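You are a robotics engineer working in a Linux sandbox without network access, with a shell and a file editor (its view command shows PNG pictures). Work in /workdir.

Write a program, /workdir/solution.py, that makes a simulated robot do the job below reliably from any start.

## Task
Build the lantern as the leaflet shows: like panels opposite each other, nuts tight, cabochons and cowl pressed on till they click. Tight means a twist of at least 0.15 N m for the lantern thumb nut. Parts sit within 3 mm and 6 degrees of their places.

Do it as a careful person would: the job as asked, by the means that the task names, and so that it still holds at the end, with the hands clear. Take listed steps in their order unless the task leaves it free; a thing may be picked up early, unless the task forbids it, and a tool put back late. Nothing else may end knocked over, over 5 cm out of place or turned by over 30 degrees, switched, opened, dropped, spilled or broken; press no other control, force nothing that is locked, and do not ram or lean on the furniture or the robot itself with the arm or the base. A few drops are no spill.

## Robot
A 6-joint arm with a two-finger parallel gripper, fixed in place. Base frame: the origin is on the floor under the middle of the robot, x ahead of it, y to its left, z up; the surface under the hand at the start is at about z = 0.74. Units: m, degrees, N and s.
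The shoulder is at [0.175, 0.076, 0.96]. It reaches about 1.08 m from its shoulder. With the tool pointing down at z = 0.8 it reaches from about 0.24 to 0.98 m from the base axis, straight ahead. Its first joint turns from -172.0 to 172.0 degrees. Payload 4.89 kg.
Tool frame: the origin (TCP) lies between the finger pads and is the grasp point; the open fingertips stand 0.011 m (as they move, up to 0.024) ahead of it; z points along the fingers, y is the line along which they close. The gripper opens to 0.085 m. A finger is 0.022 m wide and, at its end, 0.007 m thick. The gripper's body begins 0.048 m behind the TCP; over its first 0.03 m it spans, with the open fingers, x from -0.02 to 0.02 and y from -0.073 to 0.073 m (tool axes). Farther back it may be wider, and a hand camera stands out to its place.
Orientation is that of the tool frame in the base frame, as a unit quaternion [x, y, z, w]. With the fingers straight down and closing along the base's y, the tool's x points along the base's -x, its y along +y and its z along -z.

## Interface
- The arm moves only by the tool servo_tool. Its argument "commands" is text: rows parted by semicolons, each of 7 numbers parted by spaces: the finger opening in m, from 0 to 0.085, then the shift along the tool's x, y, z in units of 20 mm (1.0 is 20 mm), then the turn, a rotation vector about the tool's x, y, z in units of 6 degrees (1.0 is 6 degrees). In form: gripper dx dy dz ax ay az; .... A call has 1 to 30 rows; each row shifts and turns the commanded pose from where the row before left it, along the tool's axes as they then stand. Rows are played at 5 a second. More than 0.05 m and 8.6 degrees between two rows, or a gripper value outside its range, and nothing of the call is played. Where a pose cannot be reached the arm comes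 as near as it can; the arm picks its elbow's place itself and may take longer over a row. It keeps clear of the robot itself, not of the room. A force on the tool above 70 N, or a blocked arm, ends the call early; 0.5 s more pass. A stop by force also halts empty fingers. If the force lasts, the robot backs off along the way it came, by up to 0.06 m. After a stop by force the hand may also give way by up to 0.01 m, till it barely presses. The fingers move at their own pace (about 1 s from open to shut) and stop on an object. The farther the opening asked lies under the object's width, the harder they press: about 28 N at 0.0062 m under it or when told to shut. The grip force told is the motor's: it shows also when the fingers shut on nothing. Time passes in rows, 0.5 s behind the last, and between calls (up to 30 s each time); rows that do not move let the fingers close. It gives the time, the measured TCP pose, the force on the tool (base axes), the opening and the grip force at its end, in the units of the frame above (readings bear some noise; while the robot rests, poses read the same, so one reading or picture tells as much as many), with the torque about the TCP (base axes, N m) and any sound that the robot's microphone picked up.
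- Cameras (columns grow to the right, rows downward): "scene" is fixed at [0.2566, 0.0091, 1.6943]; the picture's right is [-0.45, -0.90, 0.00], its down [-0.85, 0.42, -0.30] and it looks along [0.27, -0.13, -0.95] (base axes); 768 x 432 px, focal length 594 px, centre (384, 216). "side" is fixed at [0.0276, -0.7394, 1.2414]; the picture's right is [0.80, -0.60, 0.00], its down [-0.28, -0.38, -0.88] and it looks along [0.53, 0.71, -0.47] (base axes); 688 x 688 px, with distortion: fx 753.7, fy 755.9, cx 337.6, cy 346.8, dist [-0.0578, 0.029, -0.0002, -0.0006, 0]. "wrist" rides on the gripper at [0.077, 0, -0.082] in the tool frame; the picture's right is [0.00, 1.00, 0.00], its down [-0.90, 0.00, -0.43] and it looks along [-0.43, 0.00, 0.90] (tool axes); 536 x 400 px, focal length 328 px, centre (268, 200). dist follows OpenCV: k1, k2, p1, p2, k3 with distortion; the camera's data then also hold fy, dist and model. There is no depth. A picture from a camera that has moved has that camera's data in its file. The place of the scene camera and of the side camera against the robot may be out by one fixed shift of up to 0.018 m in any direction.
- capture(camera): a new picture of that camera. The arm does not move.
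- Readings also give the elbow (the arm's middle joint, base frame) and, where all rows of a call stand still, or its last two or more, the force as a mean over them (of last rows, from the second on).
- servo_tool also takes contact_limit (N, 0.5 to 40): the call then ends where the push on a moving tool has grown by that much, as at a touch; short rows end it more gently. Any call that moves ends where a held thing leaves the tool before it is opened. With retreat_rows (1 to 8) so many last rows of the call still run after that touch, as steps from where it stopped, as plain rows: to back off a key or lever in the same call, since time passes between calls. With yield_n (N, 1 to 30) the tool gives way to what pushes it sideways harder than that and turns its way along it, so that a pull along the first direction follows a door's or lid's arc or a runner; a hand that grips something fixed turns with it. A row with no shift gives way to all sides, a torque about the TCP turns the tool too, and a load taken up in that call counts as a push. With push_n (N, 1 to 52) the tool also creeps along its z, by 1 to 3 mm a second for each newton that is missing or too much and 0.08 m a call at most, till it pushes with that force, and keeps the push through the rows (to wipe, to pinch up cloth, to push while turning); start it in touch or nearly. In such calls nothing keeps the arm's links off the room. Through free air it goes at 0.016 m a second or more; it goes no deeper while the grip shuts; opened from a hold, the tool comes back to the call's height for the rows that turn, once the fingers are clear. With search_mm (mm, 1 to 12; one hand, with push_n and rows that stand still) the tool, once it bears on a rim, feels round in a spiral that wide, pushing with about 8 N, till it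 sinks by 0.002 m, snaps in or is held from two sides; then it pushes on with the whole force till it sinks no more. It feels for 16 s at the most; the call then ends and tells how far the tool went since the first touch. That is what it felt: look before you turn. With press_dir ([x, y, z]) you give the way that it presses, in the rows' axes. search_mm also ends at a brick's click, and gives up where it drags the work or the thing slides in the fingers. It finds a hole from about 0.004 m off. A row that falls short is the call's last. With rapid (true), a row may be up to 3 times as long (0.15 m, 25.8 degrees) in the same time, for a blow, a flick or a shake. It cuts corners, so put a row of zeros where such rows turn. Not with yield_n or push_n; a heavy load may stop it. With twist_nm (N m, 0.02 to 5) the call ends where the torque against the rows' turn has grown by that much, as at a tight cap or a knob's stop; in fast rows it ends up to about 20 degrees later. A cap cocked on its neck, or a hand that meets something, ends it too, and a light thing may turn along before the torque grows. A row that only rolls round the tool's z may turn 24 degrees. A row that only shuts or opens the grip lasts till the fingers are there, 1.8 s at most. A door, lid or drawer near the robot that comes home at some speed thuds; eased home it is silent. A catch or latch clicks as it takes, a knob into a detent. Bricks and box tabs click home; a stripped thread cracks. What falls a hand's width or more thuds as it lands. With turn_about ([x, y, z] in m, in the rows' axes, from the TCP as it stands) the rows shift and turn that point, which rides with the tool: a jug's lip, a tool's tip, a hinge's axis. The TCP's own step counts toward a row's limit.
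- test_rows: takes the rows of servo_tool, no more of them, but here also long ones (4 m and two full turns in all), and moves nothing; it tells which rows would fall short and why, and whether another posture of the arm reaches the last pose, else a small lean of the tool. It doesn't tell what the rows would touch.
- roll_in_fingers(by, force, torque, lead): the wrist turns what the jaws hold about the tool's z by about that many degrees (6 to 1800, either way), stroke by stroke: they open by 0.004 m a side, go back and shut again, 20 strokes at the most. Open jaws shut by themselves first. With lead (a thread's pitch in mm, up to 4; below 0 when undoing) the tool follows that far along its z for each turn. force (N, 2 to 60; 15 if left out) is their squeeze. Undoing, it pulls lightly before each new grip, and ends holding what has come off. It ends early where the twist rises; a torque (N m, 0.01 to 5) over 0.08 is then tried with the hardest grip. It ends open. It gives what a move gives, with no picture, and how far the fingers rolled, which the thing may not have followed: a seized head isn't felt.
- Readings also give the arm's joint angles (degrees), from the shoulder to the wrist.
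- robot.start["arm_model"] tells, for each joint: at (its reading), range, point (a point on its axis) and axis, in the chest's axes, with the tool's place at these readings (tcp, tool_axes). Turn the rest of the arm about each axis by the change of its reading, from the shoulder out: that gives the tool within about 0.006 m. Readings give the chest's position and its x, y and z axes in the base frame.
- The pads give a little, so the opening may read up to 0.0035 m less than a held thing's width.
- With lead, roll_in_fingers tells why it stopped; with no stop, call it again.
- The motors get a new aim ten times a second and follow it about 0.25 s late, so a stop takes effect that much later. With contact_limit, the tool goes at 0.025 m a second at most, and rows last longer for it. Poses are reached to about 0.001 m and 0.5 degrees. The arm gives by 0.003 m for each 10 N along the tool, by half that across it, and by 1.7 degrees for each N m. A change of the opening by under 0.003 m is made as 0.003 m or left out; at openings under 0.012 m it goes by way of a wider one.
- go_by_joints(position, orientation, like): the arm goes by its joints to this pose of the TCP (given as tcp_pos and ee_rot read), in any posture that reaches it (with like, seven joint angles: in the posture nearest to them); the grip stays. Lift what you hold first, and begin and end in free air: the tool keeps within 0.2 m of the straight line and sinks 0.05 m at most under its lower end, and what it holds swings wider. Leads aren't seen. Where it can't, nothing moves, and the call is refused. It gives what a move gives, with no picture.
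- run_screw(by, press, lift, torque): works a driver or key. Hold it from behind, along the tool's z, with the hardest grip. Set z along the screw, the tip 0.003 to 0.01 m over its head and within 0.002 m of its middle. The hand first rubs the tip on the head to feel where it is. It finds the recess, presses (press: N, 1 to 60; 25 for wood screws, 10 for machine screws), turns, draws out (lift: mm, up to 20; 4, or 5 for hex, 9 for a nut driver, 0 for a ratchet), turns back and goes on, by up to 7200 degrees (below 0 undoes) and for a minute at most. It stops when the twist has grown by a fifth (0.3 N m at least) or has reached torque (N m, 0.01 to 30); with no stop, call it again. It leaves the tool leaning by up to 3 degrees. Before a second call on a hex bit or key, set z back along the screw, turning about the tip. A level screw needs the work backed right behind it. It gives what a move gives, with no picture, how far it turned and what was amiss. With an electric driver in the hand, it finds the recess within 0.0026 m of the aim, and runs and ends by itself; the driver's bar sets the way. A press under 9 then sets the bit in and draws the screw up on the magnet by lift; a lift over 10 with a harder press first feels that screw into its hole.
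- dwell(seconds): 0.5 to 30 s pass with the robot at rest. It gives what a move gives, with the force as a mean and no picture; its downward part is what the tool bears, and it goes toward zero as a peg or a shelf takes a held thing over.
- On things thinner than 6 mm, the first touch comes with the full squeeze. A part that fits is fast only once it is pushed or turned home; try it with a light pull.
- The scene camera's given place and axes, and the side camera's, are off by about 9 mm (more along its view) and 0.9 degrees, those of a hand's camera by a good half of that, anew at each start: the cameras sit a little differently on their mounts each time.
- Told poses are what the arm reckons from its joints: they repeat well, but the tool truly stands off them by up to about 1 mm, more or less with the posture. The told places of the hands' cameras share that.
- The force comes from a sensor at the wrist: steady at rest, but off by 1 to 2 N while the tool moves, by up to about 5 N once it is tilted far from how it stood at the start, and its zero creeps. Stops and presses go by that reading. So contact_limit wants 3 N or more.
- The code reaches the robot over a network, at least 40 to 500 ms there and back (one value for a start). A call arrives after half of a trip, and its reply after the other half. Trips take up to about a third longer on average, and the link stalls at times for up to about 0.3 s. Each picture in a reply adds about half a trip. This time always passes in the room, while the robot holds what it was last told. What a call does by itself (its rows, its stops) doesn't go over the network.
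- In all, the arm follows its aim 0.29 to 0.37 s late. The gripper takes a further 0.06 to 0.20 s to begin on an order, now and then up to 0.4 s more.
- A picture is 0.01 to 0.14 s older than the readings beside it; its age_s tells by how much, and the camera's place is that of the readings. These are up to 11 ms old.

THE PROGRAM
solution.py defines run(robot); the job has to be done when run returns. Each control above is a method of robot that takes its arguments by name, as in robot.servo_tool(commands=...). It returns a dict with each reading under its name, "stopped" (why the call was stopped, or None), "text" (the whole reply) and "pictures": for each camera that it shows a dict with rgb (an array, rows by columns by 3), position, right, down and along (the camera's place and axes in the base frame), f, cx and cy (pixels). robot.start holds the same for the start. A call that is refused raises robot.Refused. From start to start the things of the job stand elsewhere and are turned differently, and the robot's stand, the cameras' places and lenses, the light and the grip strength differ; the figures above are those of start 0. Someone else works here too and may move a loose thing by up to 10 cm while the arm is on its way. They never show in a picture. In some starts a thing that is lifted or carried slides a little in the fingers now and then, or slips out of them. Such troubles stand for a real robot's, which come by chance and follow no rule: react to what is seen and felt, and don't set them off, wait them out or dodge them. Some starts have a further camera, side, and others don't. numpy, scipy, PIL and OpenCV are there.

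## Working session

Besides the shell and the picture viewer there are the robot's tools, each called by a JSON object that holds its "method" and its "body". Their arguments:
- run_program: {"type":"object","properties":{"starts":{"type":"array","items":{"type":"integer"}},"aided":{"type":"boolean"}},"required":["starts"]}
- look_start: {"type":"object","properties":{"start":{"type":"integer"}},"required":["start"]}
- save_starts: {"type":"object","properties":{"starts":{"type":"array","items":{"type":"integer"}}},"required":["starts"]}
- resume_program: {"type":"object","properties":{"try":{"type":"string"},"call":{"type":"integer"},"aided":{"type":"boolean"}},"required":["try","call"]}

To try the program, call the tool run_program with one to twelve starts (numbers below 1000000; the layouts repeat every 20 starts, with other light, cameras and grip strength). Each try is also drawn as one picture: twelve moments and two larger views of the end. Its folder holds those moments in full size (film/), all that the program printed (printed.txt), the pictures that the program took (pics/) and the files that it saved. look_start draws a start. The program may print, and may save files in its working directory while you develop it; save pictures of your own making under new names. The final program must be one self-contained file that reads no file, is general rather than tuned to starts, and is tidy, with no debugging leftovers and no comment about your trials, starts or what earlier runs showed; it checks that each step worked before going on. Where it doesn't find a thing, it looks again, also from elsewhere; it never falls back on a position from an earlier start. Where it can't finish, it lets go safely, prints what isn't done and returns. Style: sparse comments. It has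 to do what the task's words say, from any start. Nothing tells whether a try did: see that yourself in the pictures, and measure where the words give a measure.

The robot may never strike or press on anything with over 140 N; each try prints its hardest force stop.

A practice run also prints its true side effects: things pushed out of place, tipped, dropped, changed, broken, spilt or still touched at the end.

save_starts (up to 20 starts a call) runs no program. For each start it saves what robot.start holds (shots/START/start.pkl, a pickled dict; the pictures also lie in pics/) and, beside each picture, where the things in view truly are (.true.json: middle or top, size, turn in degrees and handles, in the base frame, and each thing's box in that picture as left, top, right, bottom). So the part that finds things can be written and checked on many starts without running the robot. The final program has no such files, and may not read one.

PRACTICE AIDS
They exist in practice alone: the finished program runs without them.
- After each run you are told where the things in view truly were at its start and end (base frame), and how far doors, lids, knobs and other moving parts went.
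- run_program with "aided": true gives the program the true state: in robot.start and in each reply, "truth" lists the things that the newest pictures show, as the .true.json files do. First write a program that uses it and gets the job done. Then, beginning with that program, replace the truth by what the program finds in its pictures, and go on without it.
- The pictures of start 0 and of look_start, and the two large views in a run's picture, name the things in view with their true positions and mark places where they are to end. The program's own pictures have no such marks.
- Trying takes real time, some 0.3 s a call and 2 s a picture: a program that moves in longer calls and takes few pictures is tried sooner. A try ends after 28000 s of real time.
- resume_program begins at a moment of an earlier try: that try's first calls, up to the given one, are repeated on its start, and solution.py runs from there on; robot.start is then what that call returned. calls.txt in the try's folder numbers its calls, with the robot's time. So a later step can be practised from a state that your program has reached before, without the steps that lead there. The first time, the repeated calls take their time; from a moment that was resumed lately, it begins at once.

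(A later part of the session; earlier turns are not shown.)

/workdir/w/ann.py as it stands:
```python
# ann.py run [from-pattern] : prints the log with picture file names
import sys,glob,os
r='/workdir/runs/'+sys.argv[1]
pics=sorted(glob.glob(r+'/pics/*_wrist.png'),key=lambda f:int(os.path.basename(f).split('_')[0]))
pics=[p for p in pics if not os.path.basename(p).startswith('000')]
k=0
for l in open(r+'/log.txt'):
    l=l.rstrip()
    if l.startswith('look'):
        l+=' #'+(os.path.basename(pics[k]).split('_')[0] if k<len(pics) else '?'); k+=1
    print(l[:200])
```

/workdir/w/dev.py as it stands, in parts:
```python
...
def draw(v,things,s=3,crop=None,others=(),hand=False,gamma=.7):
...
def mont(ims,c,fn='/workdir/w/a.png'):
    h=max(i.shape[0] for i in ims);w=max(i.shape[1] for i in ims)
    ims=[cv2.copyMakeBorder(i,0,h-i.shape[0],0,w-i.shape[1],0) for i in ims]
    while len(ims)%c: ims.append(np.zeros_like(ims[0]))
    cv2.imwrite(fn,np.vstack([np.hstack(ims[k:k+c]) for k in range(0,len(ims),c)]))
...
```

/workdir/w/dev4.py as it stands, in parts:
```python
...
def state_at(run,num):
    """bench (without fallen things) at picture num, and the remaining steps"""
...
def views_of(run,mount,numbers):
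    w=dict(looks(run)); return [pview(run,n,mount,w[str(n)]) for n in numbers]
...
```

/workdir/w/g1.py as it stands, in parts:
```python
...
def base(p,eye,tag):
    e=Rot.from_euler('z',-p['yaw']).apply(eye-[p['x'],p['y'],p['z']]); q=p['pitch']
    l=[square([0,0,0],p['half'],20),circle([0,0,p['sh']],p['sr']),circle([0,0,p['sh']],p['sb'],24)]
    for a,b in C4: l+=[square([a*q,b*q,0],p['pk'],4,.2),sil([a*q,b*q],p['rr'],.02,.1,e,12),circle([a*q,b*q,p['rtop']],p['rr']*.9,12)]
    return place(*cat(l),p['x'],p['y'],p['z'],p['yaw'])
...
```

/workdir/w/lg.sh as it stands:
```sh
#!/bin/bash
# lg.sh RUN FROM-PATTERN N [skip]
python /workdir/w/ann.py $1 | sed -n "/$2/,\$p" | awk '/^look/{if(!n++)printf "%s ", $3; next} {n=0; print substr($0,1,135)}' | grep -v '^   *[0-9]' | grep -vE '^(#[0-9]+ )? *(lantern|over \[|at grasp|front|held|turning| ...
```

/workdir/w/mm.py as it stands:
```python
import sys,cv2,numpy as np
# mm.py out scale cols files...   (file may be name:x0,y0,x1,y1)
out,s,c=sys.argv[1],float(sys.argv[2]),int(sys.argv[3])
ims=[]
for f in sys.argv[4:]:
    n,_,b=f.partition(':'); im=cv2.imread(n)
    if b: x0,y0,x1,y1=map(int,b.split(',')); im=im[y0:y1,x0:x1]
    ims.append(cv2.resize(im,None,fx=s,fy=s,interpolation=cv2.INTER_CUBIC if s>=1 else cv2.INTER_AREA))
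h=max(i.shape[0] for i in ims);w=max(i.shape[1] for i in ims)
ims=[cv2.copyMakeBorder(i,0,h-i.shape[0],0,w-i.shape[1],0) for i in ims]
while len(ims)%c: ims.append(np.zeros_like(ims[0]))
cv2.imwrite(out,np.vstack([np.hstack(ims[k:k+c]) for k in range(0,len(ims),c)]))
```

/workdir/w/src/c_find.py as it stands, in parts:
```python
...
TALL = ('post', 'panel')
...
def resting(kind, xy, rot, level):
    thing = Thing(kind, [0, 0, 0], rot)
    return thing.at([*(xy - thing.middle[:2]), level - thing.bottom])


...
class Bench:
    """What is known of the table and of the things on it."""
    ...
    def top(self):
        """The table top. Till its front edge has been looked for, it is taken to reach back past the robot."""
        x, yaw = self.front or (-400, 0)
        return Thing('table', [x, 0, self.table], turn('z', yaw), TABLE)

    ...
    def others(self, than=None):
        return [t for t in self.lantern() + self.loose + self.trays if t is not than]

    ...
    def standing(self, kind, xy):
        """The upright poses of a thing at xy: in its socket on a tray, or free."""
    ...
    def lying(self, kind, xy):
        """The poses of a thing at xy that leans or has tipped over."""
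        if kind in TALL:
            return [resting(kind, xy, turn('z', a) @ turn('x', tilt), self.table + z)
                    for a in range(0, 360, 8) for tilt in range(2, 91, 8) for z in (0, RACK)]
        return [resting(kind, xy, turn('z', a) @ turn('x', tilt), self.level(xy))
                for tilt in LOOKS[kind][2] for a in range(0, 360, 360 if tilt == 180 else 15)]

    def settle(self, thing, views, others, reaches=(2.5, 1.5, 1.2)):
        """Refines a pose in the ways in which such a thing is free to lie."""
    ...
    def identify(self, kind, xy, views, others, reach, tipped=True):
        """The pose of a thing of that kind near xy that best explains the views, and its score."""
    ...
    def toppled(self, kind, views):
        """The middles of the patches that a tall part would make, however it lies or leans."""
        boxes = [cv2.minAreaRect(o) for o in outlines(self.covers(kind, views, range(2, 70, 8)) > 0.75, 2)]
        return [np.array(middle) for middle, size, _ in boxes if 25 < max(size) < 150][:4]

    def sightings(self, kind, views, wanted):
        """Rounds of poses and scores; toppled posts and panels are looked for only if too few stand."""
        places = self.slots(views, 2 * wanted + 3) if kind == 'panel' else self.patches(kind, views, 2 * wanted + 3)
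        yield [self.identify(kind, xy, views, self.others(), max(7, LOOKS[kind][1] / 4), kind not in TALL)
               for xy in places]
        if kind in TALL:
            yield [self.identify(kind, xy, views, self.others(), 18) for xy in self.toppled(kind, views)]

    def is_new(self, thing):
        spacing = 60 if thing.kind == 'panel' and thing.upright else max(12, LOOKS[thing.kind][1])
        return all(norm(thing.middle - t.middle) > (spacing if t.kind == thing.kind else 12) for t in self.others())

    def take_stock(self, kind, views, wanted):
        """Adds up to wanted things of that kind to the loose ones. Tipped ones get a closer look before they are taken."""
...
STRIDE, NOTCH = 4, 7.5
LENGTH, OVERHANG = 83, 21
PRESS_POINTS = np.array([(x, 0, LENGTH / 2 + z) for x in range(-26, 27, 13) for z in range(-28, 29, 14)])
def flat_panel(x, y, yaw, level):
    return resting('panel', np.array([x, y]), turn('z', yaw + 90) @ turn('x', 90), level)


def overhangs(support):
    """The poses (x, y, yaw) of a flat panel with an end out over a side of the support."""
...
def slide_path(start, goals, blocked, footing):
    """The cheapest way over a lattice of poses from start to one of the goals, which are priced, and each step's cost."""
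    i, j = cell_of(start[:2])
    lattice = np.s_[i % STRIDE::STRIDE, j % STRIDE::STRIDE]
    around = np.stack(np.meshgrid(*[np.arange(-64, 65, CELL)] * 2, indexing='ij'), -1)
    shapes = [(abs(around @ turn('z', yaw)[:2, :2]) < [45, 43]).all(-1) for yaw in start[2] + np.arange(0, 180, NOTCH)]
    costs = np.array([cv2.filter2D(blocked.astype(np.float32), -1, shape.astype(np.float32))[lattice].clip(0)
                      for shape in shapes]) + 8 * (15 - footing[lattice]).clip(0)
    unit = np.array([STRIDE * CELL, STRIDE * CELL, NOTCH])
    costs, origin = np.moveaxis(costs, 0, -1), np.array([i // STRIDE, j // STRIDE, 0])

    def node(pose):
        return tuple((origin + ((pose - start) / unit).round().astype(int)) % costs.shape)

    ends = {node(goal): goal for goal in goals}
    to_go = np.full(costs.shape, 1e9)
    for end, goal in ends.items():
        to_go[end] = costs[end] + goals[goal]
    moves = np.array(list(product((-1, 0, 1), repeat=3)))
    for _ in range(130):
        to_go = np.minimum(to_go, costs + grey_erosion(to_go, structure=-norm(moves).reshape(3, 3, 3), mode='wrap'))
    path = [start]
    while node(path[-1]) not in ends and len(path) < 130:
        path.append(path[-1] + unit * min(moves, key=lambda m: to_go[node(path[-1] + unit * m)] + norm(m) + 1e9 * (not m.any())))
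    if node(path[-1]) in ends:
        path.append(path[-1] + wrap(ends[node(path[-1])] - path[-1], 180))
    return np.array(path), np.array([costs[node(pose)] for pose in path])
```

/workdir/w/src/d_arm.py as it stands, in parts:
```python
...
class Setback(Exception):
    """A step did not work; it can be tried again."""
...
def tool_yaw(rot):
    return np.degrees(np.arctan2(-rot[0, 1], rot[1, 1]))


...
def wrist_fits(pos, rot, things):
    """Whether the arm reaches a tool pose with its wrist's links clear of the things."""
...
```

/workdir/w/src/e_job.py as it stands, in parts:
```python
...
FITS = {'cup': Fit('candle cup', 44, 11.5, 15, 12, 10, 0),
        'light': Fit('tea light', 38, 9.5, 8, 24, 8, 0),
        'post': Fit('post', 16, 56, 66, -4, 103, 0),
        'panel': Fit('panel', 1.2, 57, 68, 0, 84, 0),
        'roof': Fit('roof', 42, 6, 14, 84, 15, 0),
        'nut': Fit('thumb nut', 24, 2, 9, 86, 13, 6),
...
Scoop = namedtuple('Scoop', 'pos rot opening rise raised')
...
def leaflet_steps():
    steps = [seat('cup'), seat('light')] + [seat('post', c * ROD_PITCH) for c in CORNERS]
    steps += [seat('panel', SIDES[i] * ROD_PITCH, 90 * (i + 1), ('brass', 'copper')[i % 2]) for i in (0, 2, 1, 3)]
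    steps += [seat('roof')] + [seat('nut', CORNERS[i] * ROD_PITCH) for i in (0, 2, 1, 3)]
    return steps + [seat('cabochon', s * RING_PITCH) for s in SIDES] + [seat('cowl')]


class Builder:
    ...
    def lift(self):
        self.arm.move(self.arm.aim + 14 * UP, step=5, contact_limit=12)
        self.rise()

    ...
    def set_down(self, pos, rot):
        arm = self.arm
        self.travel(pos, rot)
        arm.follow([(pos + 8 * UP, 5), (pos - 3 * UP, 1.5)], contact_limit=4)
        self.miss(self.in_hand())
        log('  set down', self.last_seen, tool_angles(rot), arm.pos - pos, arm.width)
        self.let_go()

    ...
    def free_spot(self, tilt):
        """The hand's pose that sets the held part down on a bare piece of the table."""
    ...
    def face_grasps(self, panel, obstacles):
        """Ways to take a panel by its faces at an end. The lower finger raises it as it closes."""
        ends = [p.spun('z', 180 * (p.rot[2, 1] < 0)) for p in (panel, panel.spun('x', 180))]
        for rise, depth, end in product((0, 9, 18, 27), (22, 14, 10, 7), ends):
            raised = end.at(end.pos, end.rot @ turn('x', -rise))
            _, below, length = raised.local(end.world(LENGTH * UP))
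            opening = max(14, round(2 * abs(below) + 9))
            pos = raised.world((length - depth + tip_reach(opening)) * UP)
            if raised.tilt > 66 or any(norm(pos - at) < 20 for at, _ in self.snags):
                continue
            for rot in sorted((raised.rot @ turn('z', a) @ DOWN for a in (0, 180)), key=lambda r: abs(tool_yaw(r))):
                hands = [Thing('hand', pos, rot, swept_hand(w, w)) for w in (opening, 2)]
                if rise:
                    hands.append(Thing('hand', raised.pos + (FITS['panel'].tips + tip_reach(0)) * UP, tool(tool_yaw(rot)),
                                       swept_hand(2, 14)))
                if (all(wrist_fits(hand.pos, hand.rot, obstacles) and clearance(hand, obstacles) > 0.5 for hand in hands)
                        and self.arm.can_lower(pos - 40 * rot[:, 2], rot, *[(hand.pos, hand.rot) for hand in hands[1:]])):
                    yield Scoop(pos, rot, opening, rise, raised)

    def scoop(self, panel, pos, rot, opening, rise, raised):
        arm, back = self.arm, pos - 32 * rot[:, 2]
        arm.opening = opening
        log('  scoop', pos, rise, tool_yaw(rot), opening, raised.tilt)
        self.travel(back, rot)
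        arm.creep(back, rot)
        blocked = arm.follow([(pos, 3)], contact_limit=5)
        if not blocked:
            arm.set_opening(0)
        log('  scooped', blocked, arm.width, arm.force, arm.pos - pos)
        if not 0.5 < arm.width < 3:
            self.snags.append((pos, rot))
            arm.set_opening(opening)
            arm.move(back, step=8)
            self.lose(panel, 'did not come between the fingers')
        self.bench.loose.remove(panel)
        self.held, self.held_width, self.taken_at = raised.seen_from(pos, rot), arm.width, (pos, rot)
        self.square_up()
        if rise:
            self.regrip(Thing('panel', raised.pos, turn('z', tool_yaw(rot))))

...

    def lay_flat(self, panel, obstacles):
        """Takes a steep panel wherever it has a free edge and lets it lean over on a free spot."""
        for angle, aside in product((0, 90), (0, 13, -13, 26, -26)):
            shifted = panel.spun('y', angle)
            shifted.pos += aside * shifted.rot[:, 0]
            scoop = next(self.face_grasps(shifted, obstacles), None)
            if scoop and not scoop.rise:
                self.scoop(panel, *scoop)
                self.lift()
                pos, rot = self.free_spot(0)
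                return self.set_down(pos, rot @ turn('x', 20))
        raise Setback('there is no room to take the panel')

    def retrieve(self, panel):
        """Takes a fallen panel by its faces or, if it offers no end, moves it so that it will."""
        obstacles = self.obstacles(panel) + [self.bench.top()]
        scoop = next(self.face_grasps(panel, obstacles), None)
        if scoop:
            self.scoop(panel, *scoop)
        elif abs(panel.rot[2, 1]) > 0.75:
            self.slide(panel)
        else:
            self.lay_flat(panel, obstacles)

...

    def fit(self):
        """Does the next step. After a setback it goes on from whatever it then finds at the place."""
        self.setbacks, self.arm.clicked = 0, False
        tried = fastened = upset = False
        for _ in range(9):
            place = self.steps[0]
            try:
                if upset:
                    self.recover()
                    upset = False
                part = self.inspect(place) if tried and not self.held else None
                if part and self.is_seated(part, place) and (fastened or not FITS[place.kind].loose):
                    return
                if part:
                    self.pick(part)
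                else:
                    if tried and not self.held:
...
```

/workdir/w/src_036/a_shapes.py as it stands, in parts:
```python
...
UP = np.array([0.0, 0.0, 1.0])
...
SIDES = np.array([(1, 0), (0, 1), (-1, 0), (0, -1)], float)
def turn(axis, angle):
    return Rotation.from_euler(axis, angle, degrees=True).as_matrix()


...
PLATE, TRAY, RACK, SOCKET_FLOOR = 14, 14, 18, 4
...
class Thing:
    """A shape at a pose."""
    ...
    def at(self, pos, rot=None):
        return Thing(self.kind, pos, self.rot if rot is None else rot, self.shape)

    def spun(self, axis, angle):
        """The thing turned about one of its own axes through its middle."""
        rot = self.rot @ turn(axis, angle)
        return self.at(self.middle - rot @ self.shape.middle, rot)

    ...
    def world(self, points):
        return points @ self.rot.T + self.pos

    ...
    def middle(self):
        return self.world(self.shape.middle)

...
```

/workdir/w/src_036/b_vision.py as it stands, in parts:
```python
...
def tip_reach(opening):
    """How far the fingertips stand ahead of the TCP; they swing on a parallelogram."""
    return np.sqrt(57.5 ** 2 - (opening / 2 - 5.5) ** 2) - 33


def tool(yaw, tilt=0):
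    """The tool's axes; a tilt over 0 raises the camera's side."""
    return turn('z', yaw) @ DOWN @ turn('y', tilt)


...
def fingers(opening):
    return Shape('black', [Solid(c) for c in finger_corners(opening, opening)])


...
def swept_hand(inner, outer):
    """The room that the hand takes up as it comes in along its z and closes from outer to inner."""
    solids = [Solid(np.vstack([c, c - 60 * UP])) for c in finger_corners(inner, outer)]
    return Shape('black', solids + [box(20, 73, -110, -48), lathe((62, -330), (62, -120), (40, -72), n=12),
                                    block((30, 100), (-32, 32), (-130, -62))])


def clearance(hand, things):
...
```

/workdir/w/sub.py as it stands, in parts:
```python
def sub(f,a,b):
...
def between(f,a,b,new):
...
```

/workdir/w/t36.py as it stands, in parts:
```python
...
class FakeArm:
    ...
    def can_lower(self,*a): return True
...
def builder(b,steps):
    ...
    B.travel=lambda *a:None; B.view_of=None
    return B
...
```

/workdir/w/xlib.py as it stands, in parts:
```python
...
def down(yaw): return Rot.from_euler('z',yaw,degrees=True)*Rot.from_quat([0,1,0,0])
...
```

```bash
cd /workdir/w; ./lg.sh 039_start2 DROP 70 | cut -c1-150
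```

```text
DROP [458.2 172.7 963.3] 371.4 0.0
SETBACK dropped on purpose 371.4 [458.2 172.7 963.3] 0.0
#205   found panel [458.49 172.3  745.02] 4 0.76 True
#211   close look [461.45 172.34 786.55] 4.73 [0.   0.08 1.  ] 0.66
#217   confirm panel [457.74 172.87 744.94] [-0.29  0.51 -0.25] 4.6 -0.1 0.67
  lowered 0.3 [ 0.2  -0.36] [1.  0.1 0.4] stopped in row 6: the force on the tool changed by
== panel 435.1
#239   confirm panel [458.32  58.51 744.8 ] [0.11 0.47 0.52] 2.7 0.1 0.63
DROP [457.5  58.4 965.7] 458.1 0.0
SETBACK dropped on purpose 458.1 [457.5  58.4 965.7] 0.0
#253   found panel [458.5   58.07 744.74] 2 0.72 True
#260   close look [456.74  58.05 786.61] 2.38 [ 0.   -0.04  1.  ] 0.68
#266   confirm panel [458.38  58.61 745.23] [-0.09  0.56  0.08] 2.5 -0.0 0.63
  lowered 0.5 [0.09 0.02] [ 1.2 -0.2 -0.4] stopped in row 5: the force on the tool changed by
== panel 520.7
#288   confirm panel [528.26 172.4  744.76] [0.38 0.38 0.06] 2.6 0.1 0.64
DROP [528.2 171.8 965.5] 542.6 0.0
SETBACK dropped on purpose 542.6 [528.2 171.8 965.5] 0.0
#301   found panel [529.67 168.9  744.83] 0 0.48 True
#308   close look [536.57 169.32 793.41] 10.65 [-0.04  0.18  0.98] 0.55
  scoop [528.58 167.84 836.63] 0 86.26 14 10.65
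  scooped None 2.0 [ 1.1 -0.1 -0.7] [ 0.22 -0.44 -0.33]
  lowered 92.9 [0.22 0.31] [ 0.5 -0.3 -1. ] stopped in row 8: the force on the tool changed by
#326   pushed 8 {'search_mm': 3} [  0.72  -1.59 -18.2 ] [ 0.8 -0.2  0.2]  stopped in row 8: it sank and bears again, or is held from t
  lowered 73.9 [0.4 0.2] [ 1.3 -0.3 -1.3] stopped in row 3: the force on the tool changed by
#330   pushed 8 {} [ 0.8 -1.5 -2. ] [-0.4 -3.5  6.4]
  lowered 71.3 [0.4 0.7] [ 0.8 -0.6 -1.5] stopped in row 3: the force on the tool changed by
#335   pushed 8 {} [ 1.  -0.6 -2.1] [ 0.3 -4.3  6.8]
  lowered 69.0 [0.  0.6] [ 0.5 -0.5 -1.4] stopped in row 3: the force on the tool changed by
#339 SETBACK the panel did not go in 642.1 [ 595.2 -105.1  909.2] 1.2
  lowered 81.8 [-0.   -0.27] [ 1.  -0.5 -1.3] stopped in row 15: the force on the tool changed b
#347   pushed 8 {'search_mm': 3} [  0.7   -4.37 -17.2 ] [ 0.6 -1.1  0.9]  stopped in row 8: it sank and bears again, or is held from t
  lowered 63.6 [-0.2 -0.1] [ 1.3 -0.7 -1.6] stopped in row 3: the force on the tool changed by
#351   pushed 8 {} [ 0.7 -1.7 -2.1] [-0.2 -5.7  6.5]
  lowered 61.1 [0.5 1. ] [ 1.3 -1.4 -0.9] stopped in row 3: the force on the tool changed by
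#355   pushed 8 {} [ 0.5 -0.2 -1.6] [ 0.9 -6.2  6.9]
  lowered 59.1 [0.  0.7] [ 0.6 -1.6 -1.1] stopped in row 3: the force on the tool changed by
#359 SETBACK the panel did not go in 675.9 [ 594.5 -108.2  899.3] 1.2
  lowered 62.7 [ 1.1  -0.78] [ 2.8 -2.3 -1.2] stopped in row 20: the force on the tool changed b
#367   pushed 8 {} [ 1.1  -2.28 -1.4 ] [ 1.9 -6.2  6.6]
  lowered 60.8 [-0.1 -0.2] [ 2.5 -3.4 -0.2] stopped in row 3: the force on the tool changed by
#371   pushed 8 {} [ 0.   0.1 -0.4] [ 2.2 -7.8  7.9]
  lowered 60.5 [0. 0.] [ 2.4 -2.9 -0.6] stopped in row 3: the force on the tool changed by
#376   pushed 8 {} [ 0.3 -0.3 -0.4] [ 1.9 -5.9  6.2]
  lowered 60.0 [ 0.1 -0.2] [ 2.8 -4.4 -1.1] stopped in row 3: the force on the tool changed by
#380 SETBACK the panel did not go in 708.0 [ 594.8 -105.4  900.2] 1.7
  lowered 70.8 [ 1.19 -0.53] [ 2.4 -1.4 -1.5] stopped in row 17: the force on the tool changed b
#388   pushed 8 {} [ 1.29 -1.13 -9.  ] [ 4.  -4.5  5.1]
  lowered 60.3 [ 0.  -1.2] [ 4.2 -3.8 -1.2] stopped in row 3: the force on the tool changed by
#392   pushed 8 {} [ 0.4 -1.5 -0.8] [ 2.8 -7.6  6.7]
  lowered 59.7 [0.5 0.1] [ 3.6 -4.5 -0.7] stopped in row 3: the force on the tool changed by
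#396   pushed 8 {} [ 0.5  0.  -0.6] [ 3.7 -8.5  6.5]
  lowered 58.6 [ 0.1 -0.1] [ 3.1 -5.  -0.9] stopped in row 3: the force on the tool changed by
#401 SETBACK the panel did not go in 740.0 [ 594.7 -105.7  898.8] 1.7
  lowered 70.3 [-0.22 -0.93] [ 2.6 -1.8  0. ] stopped in row 19: the force on the tool changed b
#409   pushed 8 {} [ 0.18 -2.23 -2.5 ] [ 2.5 -7.2  5.7]
  lowered 64.5 [-0.1  0.2] [ 2.7 -3.2 -1.8] stopped in row 3: the force on the tool changed by
#413   pushed 8 {} [-0.1 -1.5 -3.4] [ 4.9 -5.9  5.5]
  lowered 58.8 [-0.1 -1. ] [ 3.3 -2.2 -1.9] stopped in row 3: the force on the tool changed by
#417   pushed 8 {} [ 0.3 -3.6 -4.7] [ 1.5 -6.6  5.5]
  lowered 54.0 [-0.1  0. ] [ 2.2 -4.  -1.5] stopped in row 3: the force on the tool changed by
#421 SETBACK the panel did not go in 772.5 [ 594.8 -107.7  894.2] 1.2
  lowered 68.5 [ 0.83 -0.75] [ 3.  -2.  -1.5] stopped in row 18: the force on the tool changed b
#430   pushed 8 {} [ 1.33 -0.55 -6.  ] [ 5.1 -4.   3.5]
  lowered 57.8 [ 0.  -1.4] [ 3.9 -3.4 -1.7] stopped in row 4: the force on the tool changed by
#433   pushed 8 {} [-0.3 -2.1 -1.7] [ 4.7 -6.7  6.3]
  lowered 55.6 [ 0.  -0.5] [ 2.4 -2.7 -1.3] stopped in row 3: the force on the tool changed by
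#437   pushed 8 {} [ 0.2 -2.1 -3.2] [ 2.1 -5.6  5.4]
  lowered 52.1 [ 0.2 -0.1] [ 2.4 -3.7 -0.7] stopped in row 3: the force on the tool changed by
#441 SETBACK the panel did not go in 803.2 [ 595.  -108.1  892.3] 1.7
```

```bash
cd /workdir/w; ./lg.sh 039_start8 DROP 60 | cut -c1-150; echo ======; ./lg.sh 039_start11 DROP 60 | cut -c1-150
```

```text
DROP [580.4 -80.2 963.8] 460.3 0.0
SETBACK dropped on purpose 460.3 [580.4 -80.2 963.8] 0.0
#267   found panel [585.26 -79.19 758.43] 89 0.85 True
#275   confirm panel [663.33  25.1  743.42] [0.69 0.29 0.3 ] 2.4 -6.3 0.67
  lowered 0.5 [0.15 0.16] [ 0.1 -0.4  0.3] stopped in row 6: the force on the tool changed by
== panel 530.3
#296   close look [544.15 -75.13 758.87] 89.22 [-0.01  1.    0.01] 0.86
  plan tray 757.21 False 14 [544.15 -75.13  -5.43] [668.01  64.3  -96.42] [88. 24.  0.  0.  0.  0.  0.  0.  0.  0.  0.  0.]
  slide 6 6 16 (array([558.08830976, -76.45436832, 781.65815366]), array([15.,  0.]))
  pushed 6 {} [22.47 18.06 -0.1 ] [-1.8 -1.7  5.5]
#380   close look [567.21 -51.96 758.6 ] 89.74 [0. 1. 0.] 0.85
  scoop [547.33 -42.65 791.1 ] 27 64.93 84 62.74
  scooped None 2.5 [ 3.4 -1.7  3.3] [ 0.07 -0.65  2.5 ]
  stood [-0.2  -0.24 11.2 ] [0.  0.  0.2] 1.1
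DROP [ 741.7 -282.4  963.1] 656.5 0.0
SETBACK dropped on purpose 656.5 [ 741.7 -282.4  963.1] 0.0
#406   found panel [ 698.35 -228.73  793.02] 90 0.59 True
#428   close look [ 727.77 -259.93  793.21] 88.3 [-0.89  0.46  0.03] 0.45
  scoop [ 710.33 -276.36  839.33] 0 -42.56 14 27.46
  scooped None 1.7 [ 0.1  0.4 -0.3] [-0.23 -0.34 -0.33]
  set down [543.06 164.75 744.31] [-0.  0.] [-1.    0.6  -0.49] 1.1
#450   found panel [584.54 204.07 740.9 ] 90 0.86 True
#457   close look [543.17 204.55 741.13] 88.94 [0.01 1.   0.02] 0.86
  plan table 739.21 True 52 [543.17 204.55  -0.69] [462.5 292.    0. ] [0. 0. 0. 0. 0. 0. 0. 0. 0. 0. 0. 0.]
  slide 13 13 44 (array([543.16780309, 204.5537623 , 761.29428461]), array([-0.,  0.]))
  pushed 6 {} [-79.77  87.14  -0.11] [ 1.6 -1.8  4.6]
#741   close look [464.02 291.17 740.85] 89.45 [0.01 1.   0.01] 0.82
  scoop [449.32 291.5  769.77] 27 -89.62 84 62.45
  scooped None 20.4 [-4.4 -1.   3.6] [-23.52  -0.8  -13.87]
  MISSED [-17.65  -0.52 -12.97] [ 1.6 -0.9 -0.7]
SETBACK the panel did not come between the fingers 976.1 [420.3 292.4 784.8] 84.0
#760   found panel [506.64 291.25 740.74] 90 0.82 True
#767   close look [465.26 291.06 740.82] 89.4 [0.01 1.   0.01] 0.82
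  plan table 739.21 True 50 [465.26 291.06   0.06] [462.5 324.    0. ] [0. 0. 0. 0. 0. 0.]
  slide 6 6 44 (array([465.25944613, 291.05904482, 761.29428461]), array([-0.,  0.]))
  pushed 6 {} [-1.85 32.8  -0.2 ] [ 1.4 -1.6  6.8]
#1032   close look [463.06 322.56 740.5 ] 89.88 [0.01 1.   0.  ] 0.82
  scoop [448.03 322.35 769.24] 27 89.22 84 63.12
  scooped None 21.3 [-3.3 -1.4  2.7] [-22.33  -1.25 -13.14]
  MISSED [-16.79  -1.64 -12.91] [ 1.8 -1.1 -0.8]
SETBACK the panel did not come between the fingers 1158.1 [418.5 323.1 783.7] 84.8
#1053   found panel [421.99 322.36 740.92] 90 0.83 True
#1060   close look [463.8  322.24 740.59] 89.51 [0.   1.   0.01] 0.82
  plan table 739.21 True 48 [463.8  322.24   0.02] [462.5 356.    0. ] [0. 0. 0. 0. 0. 0.]
  slide 6 6 44 (array([463.79500297, 322.24321285, 761.29428461]), array([-0.,  0.]))
  pushed 6 {} [-1.01 33.76 -0.3 ] [ 1.5 -1.   6.2]
#1331   close look [463.37 352.22 740.67] 89.93 [0.01 1.   0.  ] 0.82
  scoop [448.43 352.41 769.46] 27 -89.46 84 62.93
  scooped None 18.5 [-7.5 -3.3  4.7] [-23.43   0.09 -14.96]
  MISSED [-17.24   0.17 -14.02] [ 1.6 -0.9 -0.2]
SETBACK the panel did not come between the fingers 1352.2 [419.3 352.7 784.3] 84.3
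#1351   found panel [505.36 352.47 740.62] 90 0.81 True
#1357   close look [464.14 352.46 740.65] 89.45 [0.01 1.   0.01] 0.81
  plan table 739.21 True 47 [464.14 352.46  -0.19] [462.5 388.    0. ] [0. 0. 0. 0. 0. 0.]
  slide 6 6 44 (array([464.13687213, 352.46149916, 761.29428461]), array([-0.,  0.]))
  pushed 6 {} [-0.6  34.75 -0.  ] [ 1.7 -2.9  7. ]
#1629   close look [463.06 386.21 740.87] 89.46 [0.01 1.   0.01] 0.8
  scoop [448.37 386.51 769.79] 27 -89.94 84 62.46
  scooped None 24.4 [ 2.5 -1.3 -0.8] [-21.77  -1.11 -12.89]
  MISSED [-18.8   -0.67 -11.38] [ 2.1 -1.5 -0.4]
======
DROP [407.6 172.6 965. ] 337.8 0.0
SETBACK dropped on purpose 337.8 [407.6 172.6 965. ] 0.0
#202   found panel [408.39 171.36 744.02] 5 0.73 True
#209   close look [411.76 171.46 785.69] 4.91 [-0.    0.09  1.  ] 0.69
#215   confirm panel [407.82 171.88 744.09] [-0.39  0.42 -0.25] 5.3 -0.1 0.72
  lowered -0.5 [0.49 0.1 ] [0.5 0.6 0.3] stopped in row 6: the force on the tool changed by
== panel 394.4
#237   confirm panel [407.87  58.47 744.17] [0.13 0.85 0.  ] 2.4 0.2 0.64
DROP [407.6  58.6 839.3] 412.8 1.2
SETBACK dropped on purpose 412.8 [407.6  58.6 839.3] 1.2
  lowered 14.1 [0.58 0.25] [0.7 0.3 1.3] stopped in row 30: the force on the tool changed b
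== panel 435.9
#262   confirm panel [477.72 172.3  744.15] [-0.    1.03 -0.05] 2.6 0.1 0.63
DROP [ 580.  -141.3  964.6] 457.9 0.0
SETBACK dropped on purpose 457.9 [ 580.  -141.3  964.6] 0.0
#277   found panel [630.15  17.46 741.89] 90 0.8 True
#284   close look [630.92  60.16 741.39] 89.42 [0.03 1.   0.01] 0.8
  plan table 740.26 False 33 [630.92  60.16 -90.18] [264.5 500.   -0. ] [235.  51.   0.   0.   0.   0.   0.   0.   0.   0.   0.   0.]
  slide 6 6 44 (array([630.91666829,  60.16366382, 762.33732222]), array([-0.,  0.]))
  pushed 6 {} [25.1  22.66 -0.33] [-0.9 -0.6  4.7]
#578   close look [652.79  82.85 741.53] 89.83 [-0.01 -1.    0.  ] 0.83
  plan table 740.26 True 33 [652.79  82.85 -90.78] [264.5 724.    0. ] [0. 0. 0. 0. 0. 0. 0. 0. 0. 0. 0. 0.]
  slide 114 114 44 (array([652.78765875,  82.84851436, 762.33732222]), array([-45.,   0.]))
  pushed 6 {} [-389.16  641.77   -3.6 ] [1.  1.2 0.2]
#867   close look None None None 0
SETBACK the panel is not where it was 697.8 [262.3 733.  891.6] 84.7
#876 SETBACK no panel was found 800.8 [ 419.8 -450.3 1079.9] 84.7
#932 SETBACK no panel was found 881.8 [ 420.2  270.2 1081. ] 84.7
#981 SETBACK no panel was found 963.5 [ 421.  -450.2 1080.8] 84.7
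#1029 SETBACK no panel was found 1045.6 [ 419.2  270.  1080.4] 84.7
#1078 SETBACK no panel was found 1126.5 [ 420.4 -450.3 1080.6] 84.7
#1126 SETBACK no panel was found 1207.1 [ 420.5  271.  1080.8] 84.7
#1174 SETBACK no panel was found 1288.8 [ 420.4 -450.3 1080.3] 84.7
```

```bash
cd /workdir/w; python ann.py 039_start8 | grep -m2 front; P=../runs/039_start8/pics; Q=../runs/039_start2/pics; ls $P | awk -F_ '$1>735 && $1<770' | grep png | tr '\n' ' '; ls $Q | awk -F_ '$1>300 && $1<332' | grep png | tr '\n' ' '; python mm.py a.png 0.75 4 $P/737_wrist.png $P/739_wrist.png $P/741_wrist.png $P/756_wrist.png $Q/304_wrist.png $Q/306_wrist.png $Q/308_wrist.png $Q/326_wrist.png
```

```text
  front (np.float64(442.0), np.float64(-0.0))
  front (np.float64(442.0), np.float64(-0.0))
741_wrist.png 743_wrist.png 745_wrist.png 760_wrist.png 762_wrist.png 764_wrist.png 767_wrist.png 769_wrist.png 301_wrist.png 304_wrist.png 306_wrist.png 308_wrist.png 310_wrist.png 312_wrist.png 323_wrist.png 326_wrist.png 330_wrist.png [ WARN:0@0.007] global loadsave.cpp:275 findDecoder imread_('../runs/039_start8/pics/737_wrist.png'): can't open/read file: check file path/integrity
Traceback (most recent call last):
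  File "/workdir/w/mm.py", line 8, in <module>
    ims.append(cv2.resize(im,None,fx=s,fy=s,interpolation=cv2.INTER_CUBIC if s>=1 else cv2.INTER_AREA))
               ~~~~~~~~~~^^^^^^^^^^^^^^^^^^^^^^^^^^^^^^^^^^^^^^^^^^^^^^^^^^^^^^^^^^^^^^^^^^^^^^^^^^^^^
cv2.error: OpenCV(4.12.0) /io/opencv/modules/imgproc/src/resize.cpp:4208: error: (-215:Assertion failed) !ssize.empty() in function 'resize'
```

```bash
cd /workdir/w; P=../runs/039_start8/pics; Q=../runs/039_start2/pics; python mm.py a.png 0.75 4 $P/741_wrist.png $P/743_wrist.png $P/745_wrist.png $P/760_wrist.png $Q/308_wrist.png $Q/310_wrist.png $Q/312_wrist.png $Q/326_wrist.png
```

```text
(no output)
```

View /workdir/w/a.png

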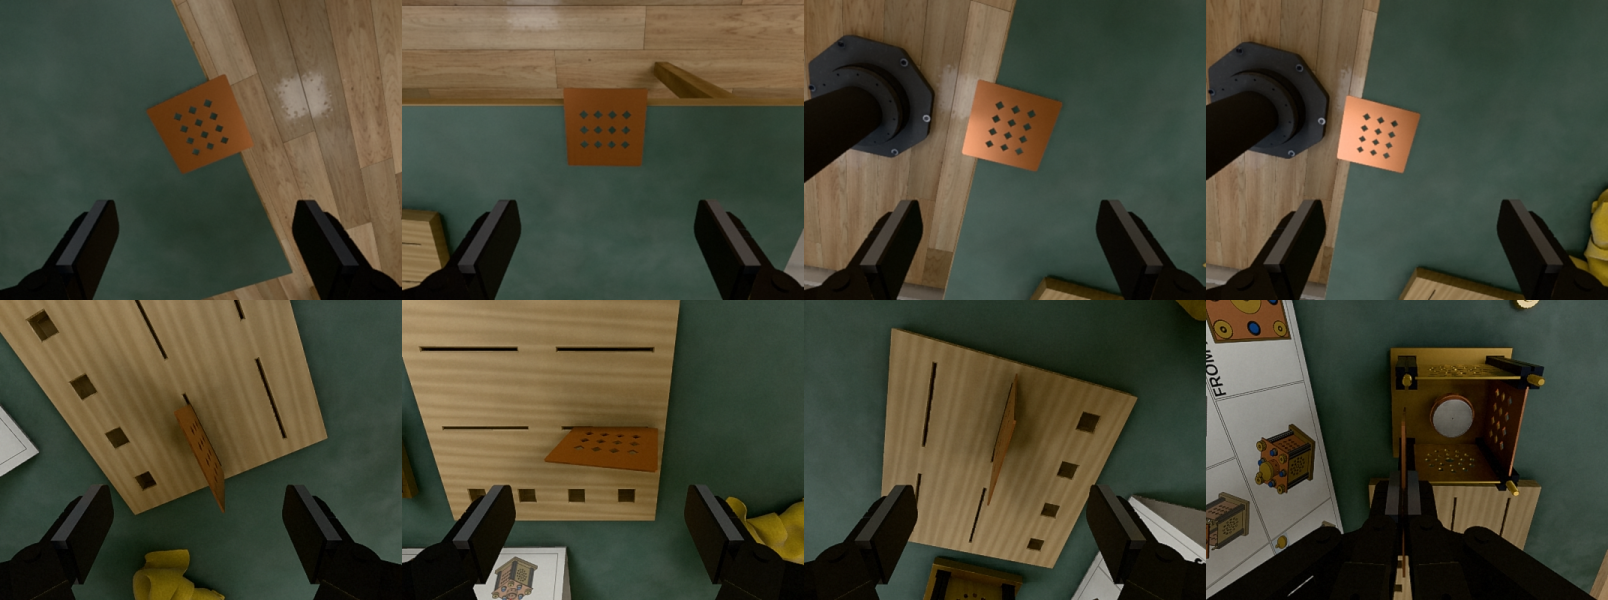

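```bash
cd /workdir/w; ./lg.sh 039_start10 DROP 22 | cut -c1-150; cat > t40.py <<'E'
exec(open('/workdir/w/t36.py').read().split("if __name__=='__main__':\n  mount")[0])
b=Bench(); b.table=739.21; b.front=(442,0); B=builder(b,leaflet_steps())
p=flat_panel(464.02,291.17,0,b.table)
for s in islice(B.face_grasps(p,[b.top()]),3):
    print(s.pos,s.opening,s.rise,[round(clearance(Thing('hand',s.pos,s.rot,swept_hand(w,w)),[b.top()]),1) for w in (84,70,60,50,40,30,20,10,2)])
    for w in (84,60,40,20,2):
        c=Thing('hand',s.pos,s.rot,fingers(w)); k=min((c.world(x.corners) for x in c.shape.solids[:2]),key=lambda a:a[:,2].min()); print(w,np.unique(k[:,[0,2]].round(1),axis=0).tolist())
E
export OMP_NUM_THREADS=1 OPENBLAS_NUM_THREADS=1; python t40.py; grep -E "scoop" ../runs/037_start53/log.txt; grep -B3 -m1 " scoop " ../runs/037_start53/log.txt; grep -E "plan" ../runs/037_start53/log.txt
```

```text
DROP [ 623.7 -148.   963.5] 297.8 0.0
SETBACK dropped on purpose 297.8 [ 623.7 -148.   963.5] 0.0
#185   confirm panel [454.31 135.84 743.2 ] [-0.15 -0.08 -0.17] 2.1 -5.3 0.67
  lowered -0.4 [0.34 0.42] [-0.6  0.4  3. ]
== panel 377.0
#220   confirm panel [443.94  22.34 743.  ] [ 0.64 -0.23 -0.17] 2.3 -5.2 0.64
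DROP [ 538.8 -112.2  963.7] 399.9 0.0
SETBACK dropped on purpose 399.9 [ 538.8 -112.2  963.7] 0.0
#235   found panel [ 556.03 -112.04  746.29] 82 0.81 True
#242   confirm panel [523.77 129.41 742.98] [-0.07 -0.13 -0.25] 2.1 -5.3 0.63
  lowered 71.3 [0.21 0.13] [0.1 0.  0.9] stopped in row 18: the force on the tool changed b
#255   pushed 8 {} [ 0.31 -0.47 -0.6 ] [-1.1  0.5  6.7]
  lowered 70.8 [-0.2 -0.3] [0.1 0.5 2.7] stopped in row 3: the force on the tool changed by
#261   pushed 8 {} [-0.6  0.1 -0.7] [-1.2  0.3  8.7]
  lowered 70.8 [-0.2 -0.3] [-0.2 -0.2  1.6] stopped in row 2: the force on the tool changed by
#265   pushed 8 {} [-0.6 -0.7 -0.7] [-1.   0.6  7.1]
  lowered 70.4 [0.1 0.2] [-0.2  0.2  2.2] stopped in row 2: the force on the tool changed by
#269 SETBACK the panel did not go in 483.9 [ 559.7 -140.1  905.4] 1.1
  lowered 71.3 [-0.27  0.33] [0.  0.2 1.1] stopped in row 17: the force on the tool changed b
#278   pushed 8 {} [-0.37 -0.07 -0.7 ] [-1.2  0.7  7.2]
  lowered 70.9 [-0.1 -0.3] [0.1 0.  1.8] stopped in row 2: the force on the tool changed by
#282   pushed 8 {} [ 0.  -0.3 -0.5] [-0.8 -0.2  7.1]
[449.05 291.17 768.59] 84 27 [np.float64(1.8), np.float64(-5.7), np.float64(-7.0), np.float64(-9.2), np.float64(-5.4), np.float64(-1.4), np.float64(2.7), np.float64(7.1), np.float64(10.8)]
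84 [[395.8, 740.2], [399.2, 746.9], [436.8, 719.3], [440.2, 726.0]]
60 [[408.0, 747.4], [411.4, 754.1], [449.0, 726.5], [452.4, 733.2]]
40 [[415.7, 754.7], [419.2, 761.4], [456.7, 733.8], [460.1, 740.5]]
20 [[421.8, 762.8], [425.2, 769.5], [462.8, 742.0], [466.2, 748.6]]
2 [[425.9, 770.9], [429.3, 777.5], [466.9, 750.0], [470.3, 756.7]]
[449.05 291.17 768.59] 84 27 [np.float64(1.8), np.float64(-5.7), np.float64(-7.0), np.float64(-9.2), np.float64(-5.4), np.float64(-1.4), np.float64(2.7), np.float64(7.1), np.float64(10.8)]
84 [[395.8, 740.2], [399.2, 746.9], [436.8, 719.3], [440.2, 726.0]]
60 [[408.0, 747.4], [411.4, 754.1], [449.0, 726.5], [452.4, 733.2]]
40 [[415.7, 754.7], [419.2, 761.4], [456.7, 733.8], [460.1, 740.5]]
20 [[421.8, 762.8], [425.2, 769.5], [462.8, 742.0], [466.2, 748.6]]
2 [[425.9, 770.9], [429.3, 777.5], [466.9, 750.0], [470.3, 756.7]]
[441.92 291.17 772.22] 84 27 [np.float64(9.0), np.float64(1.4), np.float64(-2.4), np.float64(-4.0), np.float64(-1.8), np.float64(2.2), np.float64(6.4), np.float64(10.7), np.float64(14.4)]
84 [[388.6, 743.8], [392.0, 750.5], [429.6, 722.9], [433.0, 729.6]]
60 [[400.9, 751.1], [404.3, 757.7], [441.8, 730.2], [445.2, 736.9]]
40 [[408.6, 758.3], [412.0, 765.0], [449.6, 737.4], [453.0, 744.1]]
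20 [[414.7, 766.5], [418.1, 773.1], [455.6, 745.6], [459.0, 752.3]]
2 [[418.7, 774.5], [422.1, 781.2], [459.7, 753.6], [463.1, 760.3]]
  scoop [575.8   82.38 793.42] 27 -21.08 84 63.17
  scooped None 2.3 [-4.4  0.1  2.8] [ 0.9  -0.38 -0.22]
look 85.1
look 85.1
  close look [567.16  58.11 759.28] 89.83 [0.01 1.   0.  ] 0.87
  scoop [575.8   82.38 793.42] 27 -21.08 84 63.17
  plan tray 758.14 True 12 [ 534.39 -111.23   -8.82] [559.25  67.87  84.76] [0. 0. 0. 0. 0. 0. 0. 0. 0. 0. 0. 0.]
```

```bash
cd /workdir/w; cat > p2.py <<'E'
from sub import *
sub('c_find.py',"LENGTH, OVERHANG = 83, 21","LENGTH, OVERHANG = 83, 28")
sub('c_find.py',"8 * (15 - footing[lattice]).clip(0)","10 * (12 - footing[lattice]).clip(0)")
sub('c_find.py',"""    costs, origin = np.moveaxis(costs, 0, -1), np.array([i // STRIDE, j // STRIDE, 0])
""","""    costs, origin = np.moveaxis(costs, 0, -1), np.array([i // STRIDE, j // STRIDE, 0])
    costs[[0, -1]] = costs[:, [0, -1]] = 1e6
""")
sub('c_find.py',"""        if kind in TALL:
            return [resting(kind, xy, turn('z', a) @ turn('x', tilt), self.table + z)
                    for a in range(0, 360, 8) for tilt in range(2, 91, 8) for z in (0, RACK)]
""","""        if kind in TALL:
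            rots = [turn('z', a) @ turn('x', tilt) for a in range(0, 360, 8) for tilt in range(2, 91, 8)]
            # A panel can also stick askew in a slot.
            rots += [pose.rot @ turn('x', tilt) @ turn('y', spin) for pose in self.standing(kind, xy) if kind == 'panel'
                     for tilt in (-5, 0, 5) for spin in range(-42, 43, 6)]
            return [resting(kind, xy, rot, self.table + z) for rot in rots for z in (2, RACK - 2)]
""")
sub('c_find.py',"""            yield [self.identify(kind, xy, views, self.others(), 18) for xy in self.toppled(kind, views)]
""","""            yield [self.identify(kind, xy, views, self.others(), 18) for xy in self.toppled(kind, views)]
            # Over the base, colour tells nothing.
            yield [self.identify(kind, xy[:2], views, self.others(), 22)
                   for xy in self.base.world(np.array([(0, 0, 0), *np.c_[32 * SIDES, np.zeros(4)]]))]
""")
sub('e_job.py',"product((0, 9, 18, 27), (22, 14, 10, 7), ends)","product((0, 9, 18, 27), (22, 17, 13, 10, 7), ends)")
between('e_job.py',"                hands = [Thing('hand', pos, rot, swept_hand(w, w)) for w in (opening, 2)]","    def scoop(self",'''                hands = [Thing('hand', pos, rot, swept_hand(w, w)) for w in (opening, *range(2, opening, 14))]
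                if rise:
                    hands.append(Thing('hand', raised.pos + (FITS['panel'].tips + tip_reach(0)) * UP, tool(tool_yaw(rot)),
                                       swept_hand(2, 14)))
                if (all(wrist_fits(hand.pos, hand.rot, obstacles) and clearance(hand, obstacles) > 0.5 for hand in hands)
                        and self.arm.can_lower(pos - 40 * rot[:, 2], rot, (pos, rot), (hands[-1].pos, hands[-1].rot))):
                    yield Scoop(pos, rot, opening, rise, raised)

''')
between('e_job.py',"    def lay_flat(self, panel, obstacles):","    def retrieve(",'''    def lay_down(self):
        """Lets the held panel lean over, if there is room on a tray and near an edge that it can be slid to."""
        obstacles = self.obstacles() + [self.bench.top()]
        for tray in sorted(self.bench.trays, key=lambda t: -t.pos[2]):
            for pose, side in product(overhangs(tray), (0, 180)):
                flat = flat_panel(*pose, tray.pos[2])
                inward = flat.at(flat.pos - 20 * flat.rot[:, 2])
                rot = flat.rot @ turn('x', -70) @ turn('z', side) @ self.held.rot.T
                pos = inward.pos - rot @ self.held.pos
                if (clearance(inward, [t for t in obstacles if t.top > flat.top]) > 12 and abs(tool_yaw(rot)) < 120
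                        and clearance(Thing('hand', pos, rot, swept_hand(2, 14)), obstacles) > 8
                        and next(self.face_grasps(flat, obstacles), None) and self.arm.can_lower(pos, rot)):
                    return self.set_down(pos, rot)
        pos, rot = self.free_spot(0)
        self.set_down(pos, rot @ turn('x', 20))

    def lay_flat(self, panel, obstacles):
        """Takes a steep panel wherever it has a free edge and lays it down."""
        for angle, aside in product((0, 90), (0, 13, -13, 26, -26)):
            shifted = panel.spun('y', angle)
            shifted.pos += aside * shifted.rot[:, 0]
            scoop = next(self.face_grasps(shifted, obstacles), None)
            if scoop and not scoop.rise:
                self.scoop(panel, *scoop)
                self.lift()
                return self.lay_down()
        raise Setback('there is no room to take the panel')

''')
sub('e_job.py',"""        tried = fastened = upset = False
""","""        tried = fastened = upset = False
        same_grip = 0
""")
sub('e_job.py',"""                    upset = False
                part =""","""                    upset = False
                same_grip = same_grip + 1 if self.held else 0
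                if same_grip > 1:
                    self.put_aside()
                    tried = False
                part =""")
sub('e_job.py',"""    def fit(self):
""","""    def put_aside(self):
        \"\"\"A part that fails to go in again and again may sit badly in the fingers, so it is to be taken afresh.\"\"\"
        if self.held.kind == 'panel':
            self.lay_down()
        else:
            self.set_down(*self.free_spot(0))

    def fit(self):
""")
sub('e_job.py',"        for _ in range(9):\n            place = self.steps[0]","        for _ in range(12):\n            place = self.steps[0]")
E
python p2.py; ./build.sh; python ann.py 039_start10 | grep -A8 -m1 DROP | grep look; cat > t41.py <<'E'
exec(open('/workdir/w/t36.py').read().split("if __name__=='__main__':\n  mount")[0])
CASES=[('039_start2',(301,304,306)),('039_start10',(178,180,182)),('039_start2',(308,310,312))]
run,ns=sys.argv[1],tuple(map(int,sys.argv[2:]))
mount,b,steps=state_at(run,ns[0]); vs=views_of(run,mount,ns); t0=time.time(); n=len(b.loose)
print(run,ns,[t.kind for t in b.loose if t.kind=='panel'],len(b.fitted)); b.take_stock('panel',vs,1); print('   time',round(time.time()-t0),flush=True)
for p in b.loose[n:]: print(p.middle.round(1),p.rot.round(2).tolist())
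mont([draw(v,b.loose[n:]) for v in vs],3)
E
grep -n "^def draw\|^def mont" -A8 dev.py
```

```text
1970 solution.py
look 85.1 #185
look 85.1 #187
look 85.1 #189
look 19.8 #192
look 19.8 #194
10:def draw(v,things,s=3,crop=None,others=(),hand=False,gamma=.7):
11-    im=cv2.resize(v.rgb[:,:,::-1].astype('u1'),None,fx=s,fy=s,interpolation=cv2.INTER_CUBIC); im=(255*(im/255.)**gamma).astype('u1')
12-    for t in things:
13-        P,uv,n=v.edges_of(t,[o for o in others if o is not t])
14-        if not len(P): continue
15-        a=v.agreement(uv,n)
16-        for p,q in zip(uv,a): cv2.circle(im,tuple(((p+.5)*s-.5).round().astype(int)),1 if s>2 else 0,(0,255,0) if q>.3 else (0,0,255),-1)
17-    if hand:
18-        for p in v.project(v.hand.outline(v.camera()[0])[0]): cv2.circle(im,tuple(((p+.5)*s-.5).round().astype(int)),1,(255,255,0),-1)
--
24:def mont(ims,c,fn='/workdir/w/a.png'):
25-    h=max(i.shape[0] for i in ims);w=max(i.shape[1] for i in ims)
26-    ims=[cv2.copyMakeBorder(i,0,h-i.shape[0],0,w-i.shape[1],0) for i in ims]
27-    while len(ims)%c: ims.append(np.zeros_like(ims[0]))
28-    cv2.imwrite(fn,np.vstack([np.hstack(ims[k:k+c]) for k in range(0,len(ims),c)]))
29-def classim(v):
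30-    im=np.full(v.rgb.shape,128,'u1')
31-    for k,c in dict(green=(0,90,0),wood=(120,170,210),black=(0,0,0),copper=(0,60,255),brass=(0,255,255),white=(255,255,255),blue=(255,0,0)).items(): im[v.colours[k]>0]=c
32-    return im
```

```bash
cd /workdir/w; sed -i "s/^mont.*/mont([draw(v,b.loose[n:],s=1) for v in vs],3,f'\/workdir\/w\/m{ns[0]%2}.png')/" t41.py; export OMP_NUM_THREADS=1 OPENBLAS_NUM_THREADS=1; (python t41.py 039_start2 308 310 312 > o0.txt 2>&1 & python t41.py 039_start10 185 187 189 > o1.txt 2>&1; wait); cat o0.txt o1.txt; python mm.py a.png 1 1 m0.png m1.png
```

```text
039_start2 (308, 310, 312) [] 9
  found panel [530.29 169.27 744.98] 1 0.42 True
  found panel [528.2  183.63 753.19] 12 0.69 True
   time 22
[528.2 175.2 793.8] [[-0.01, -1.0, -0.0], [0.98, -0.01, -0.2], [0.2, -0.0, 0.98]]
039_start10 (185, 187, 189) ['panel', 'panel', 'panel'] 6
  found panel [ 606.06 -128.6   754.26] 40 0.61 True
   time 110
[ 595.6 -152.9  786.2] [[0.92, 0.3, -0.25], [-0.39, 0.71, -0.59], [0.01, 0.64, 0.77]]
```

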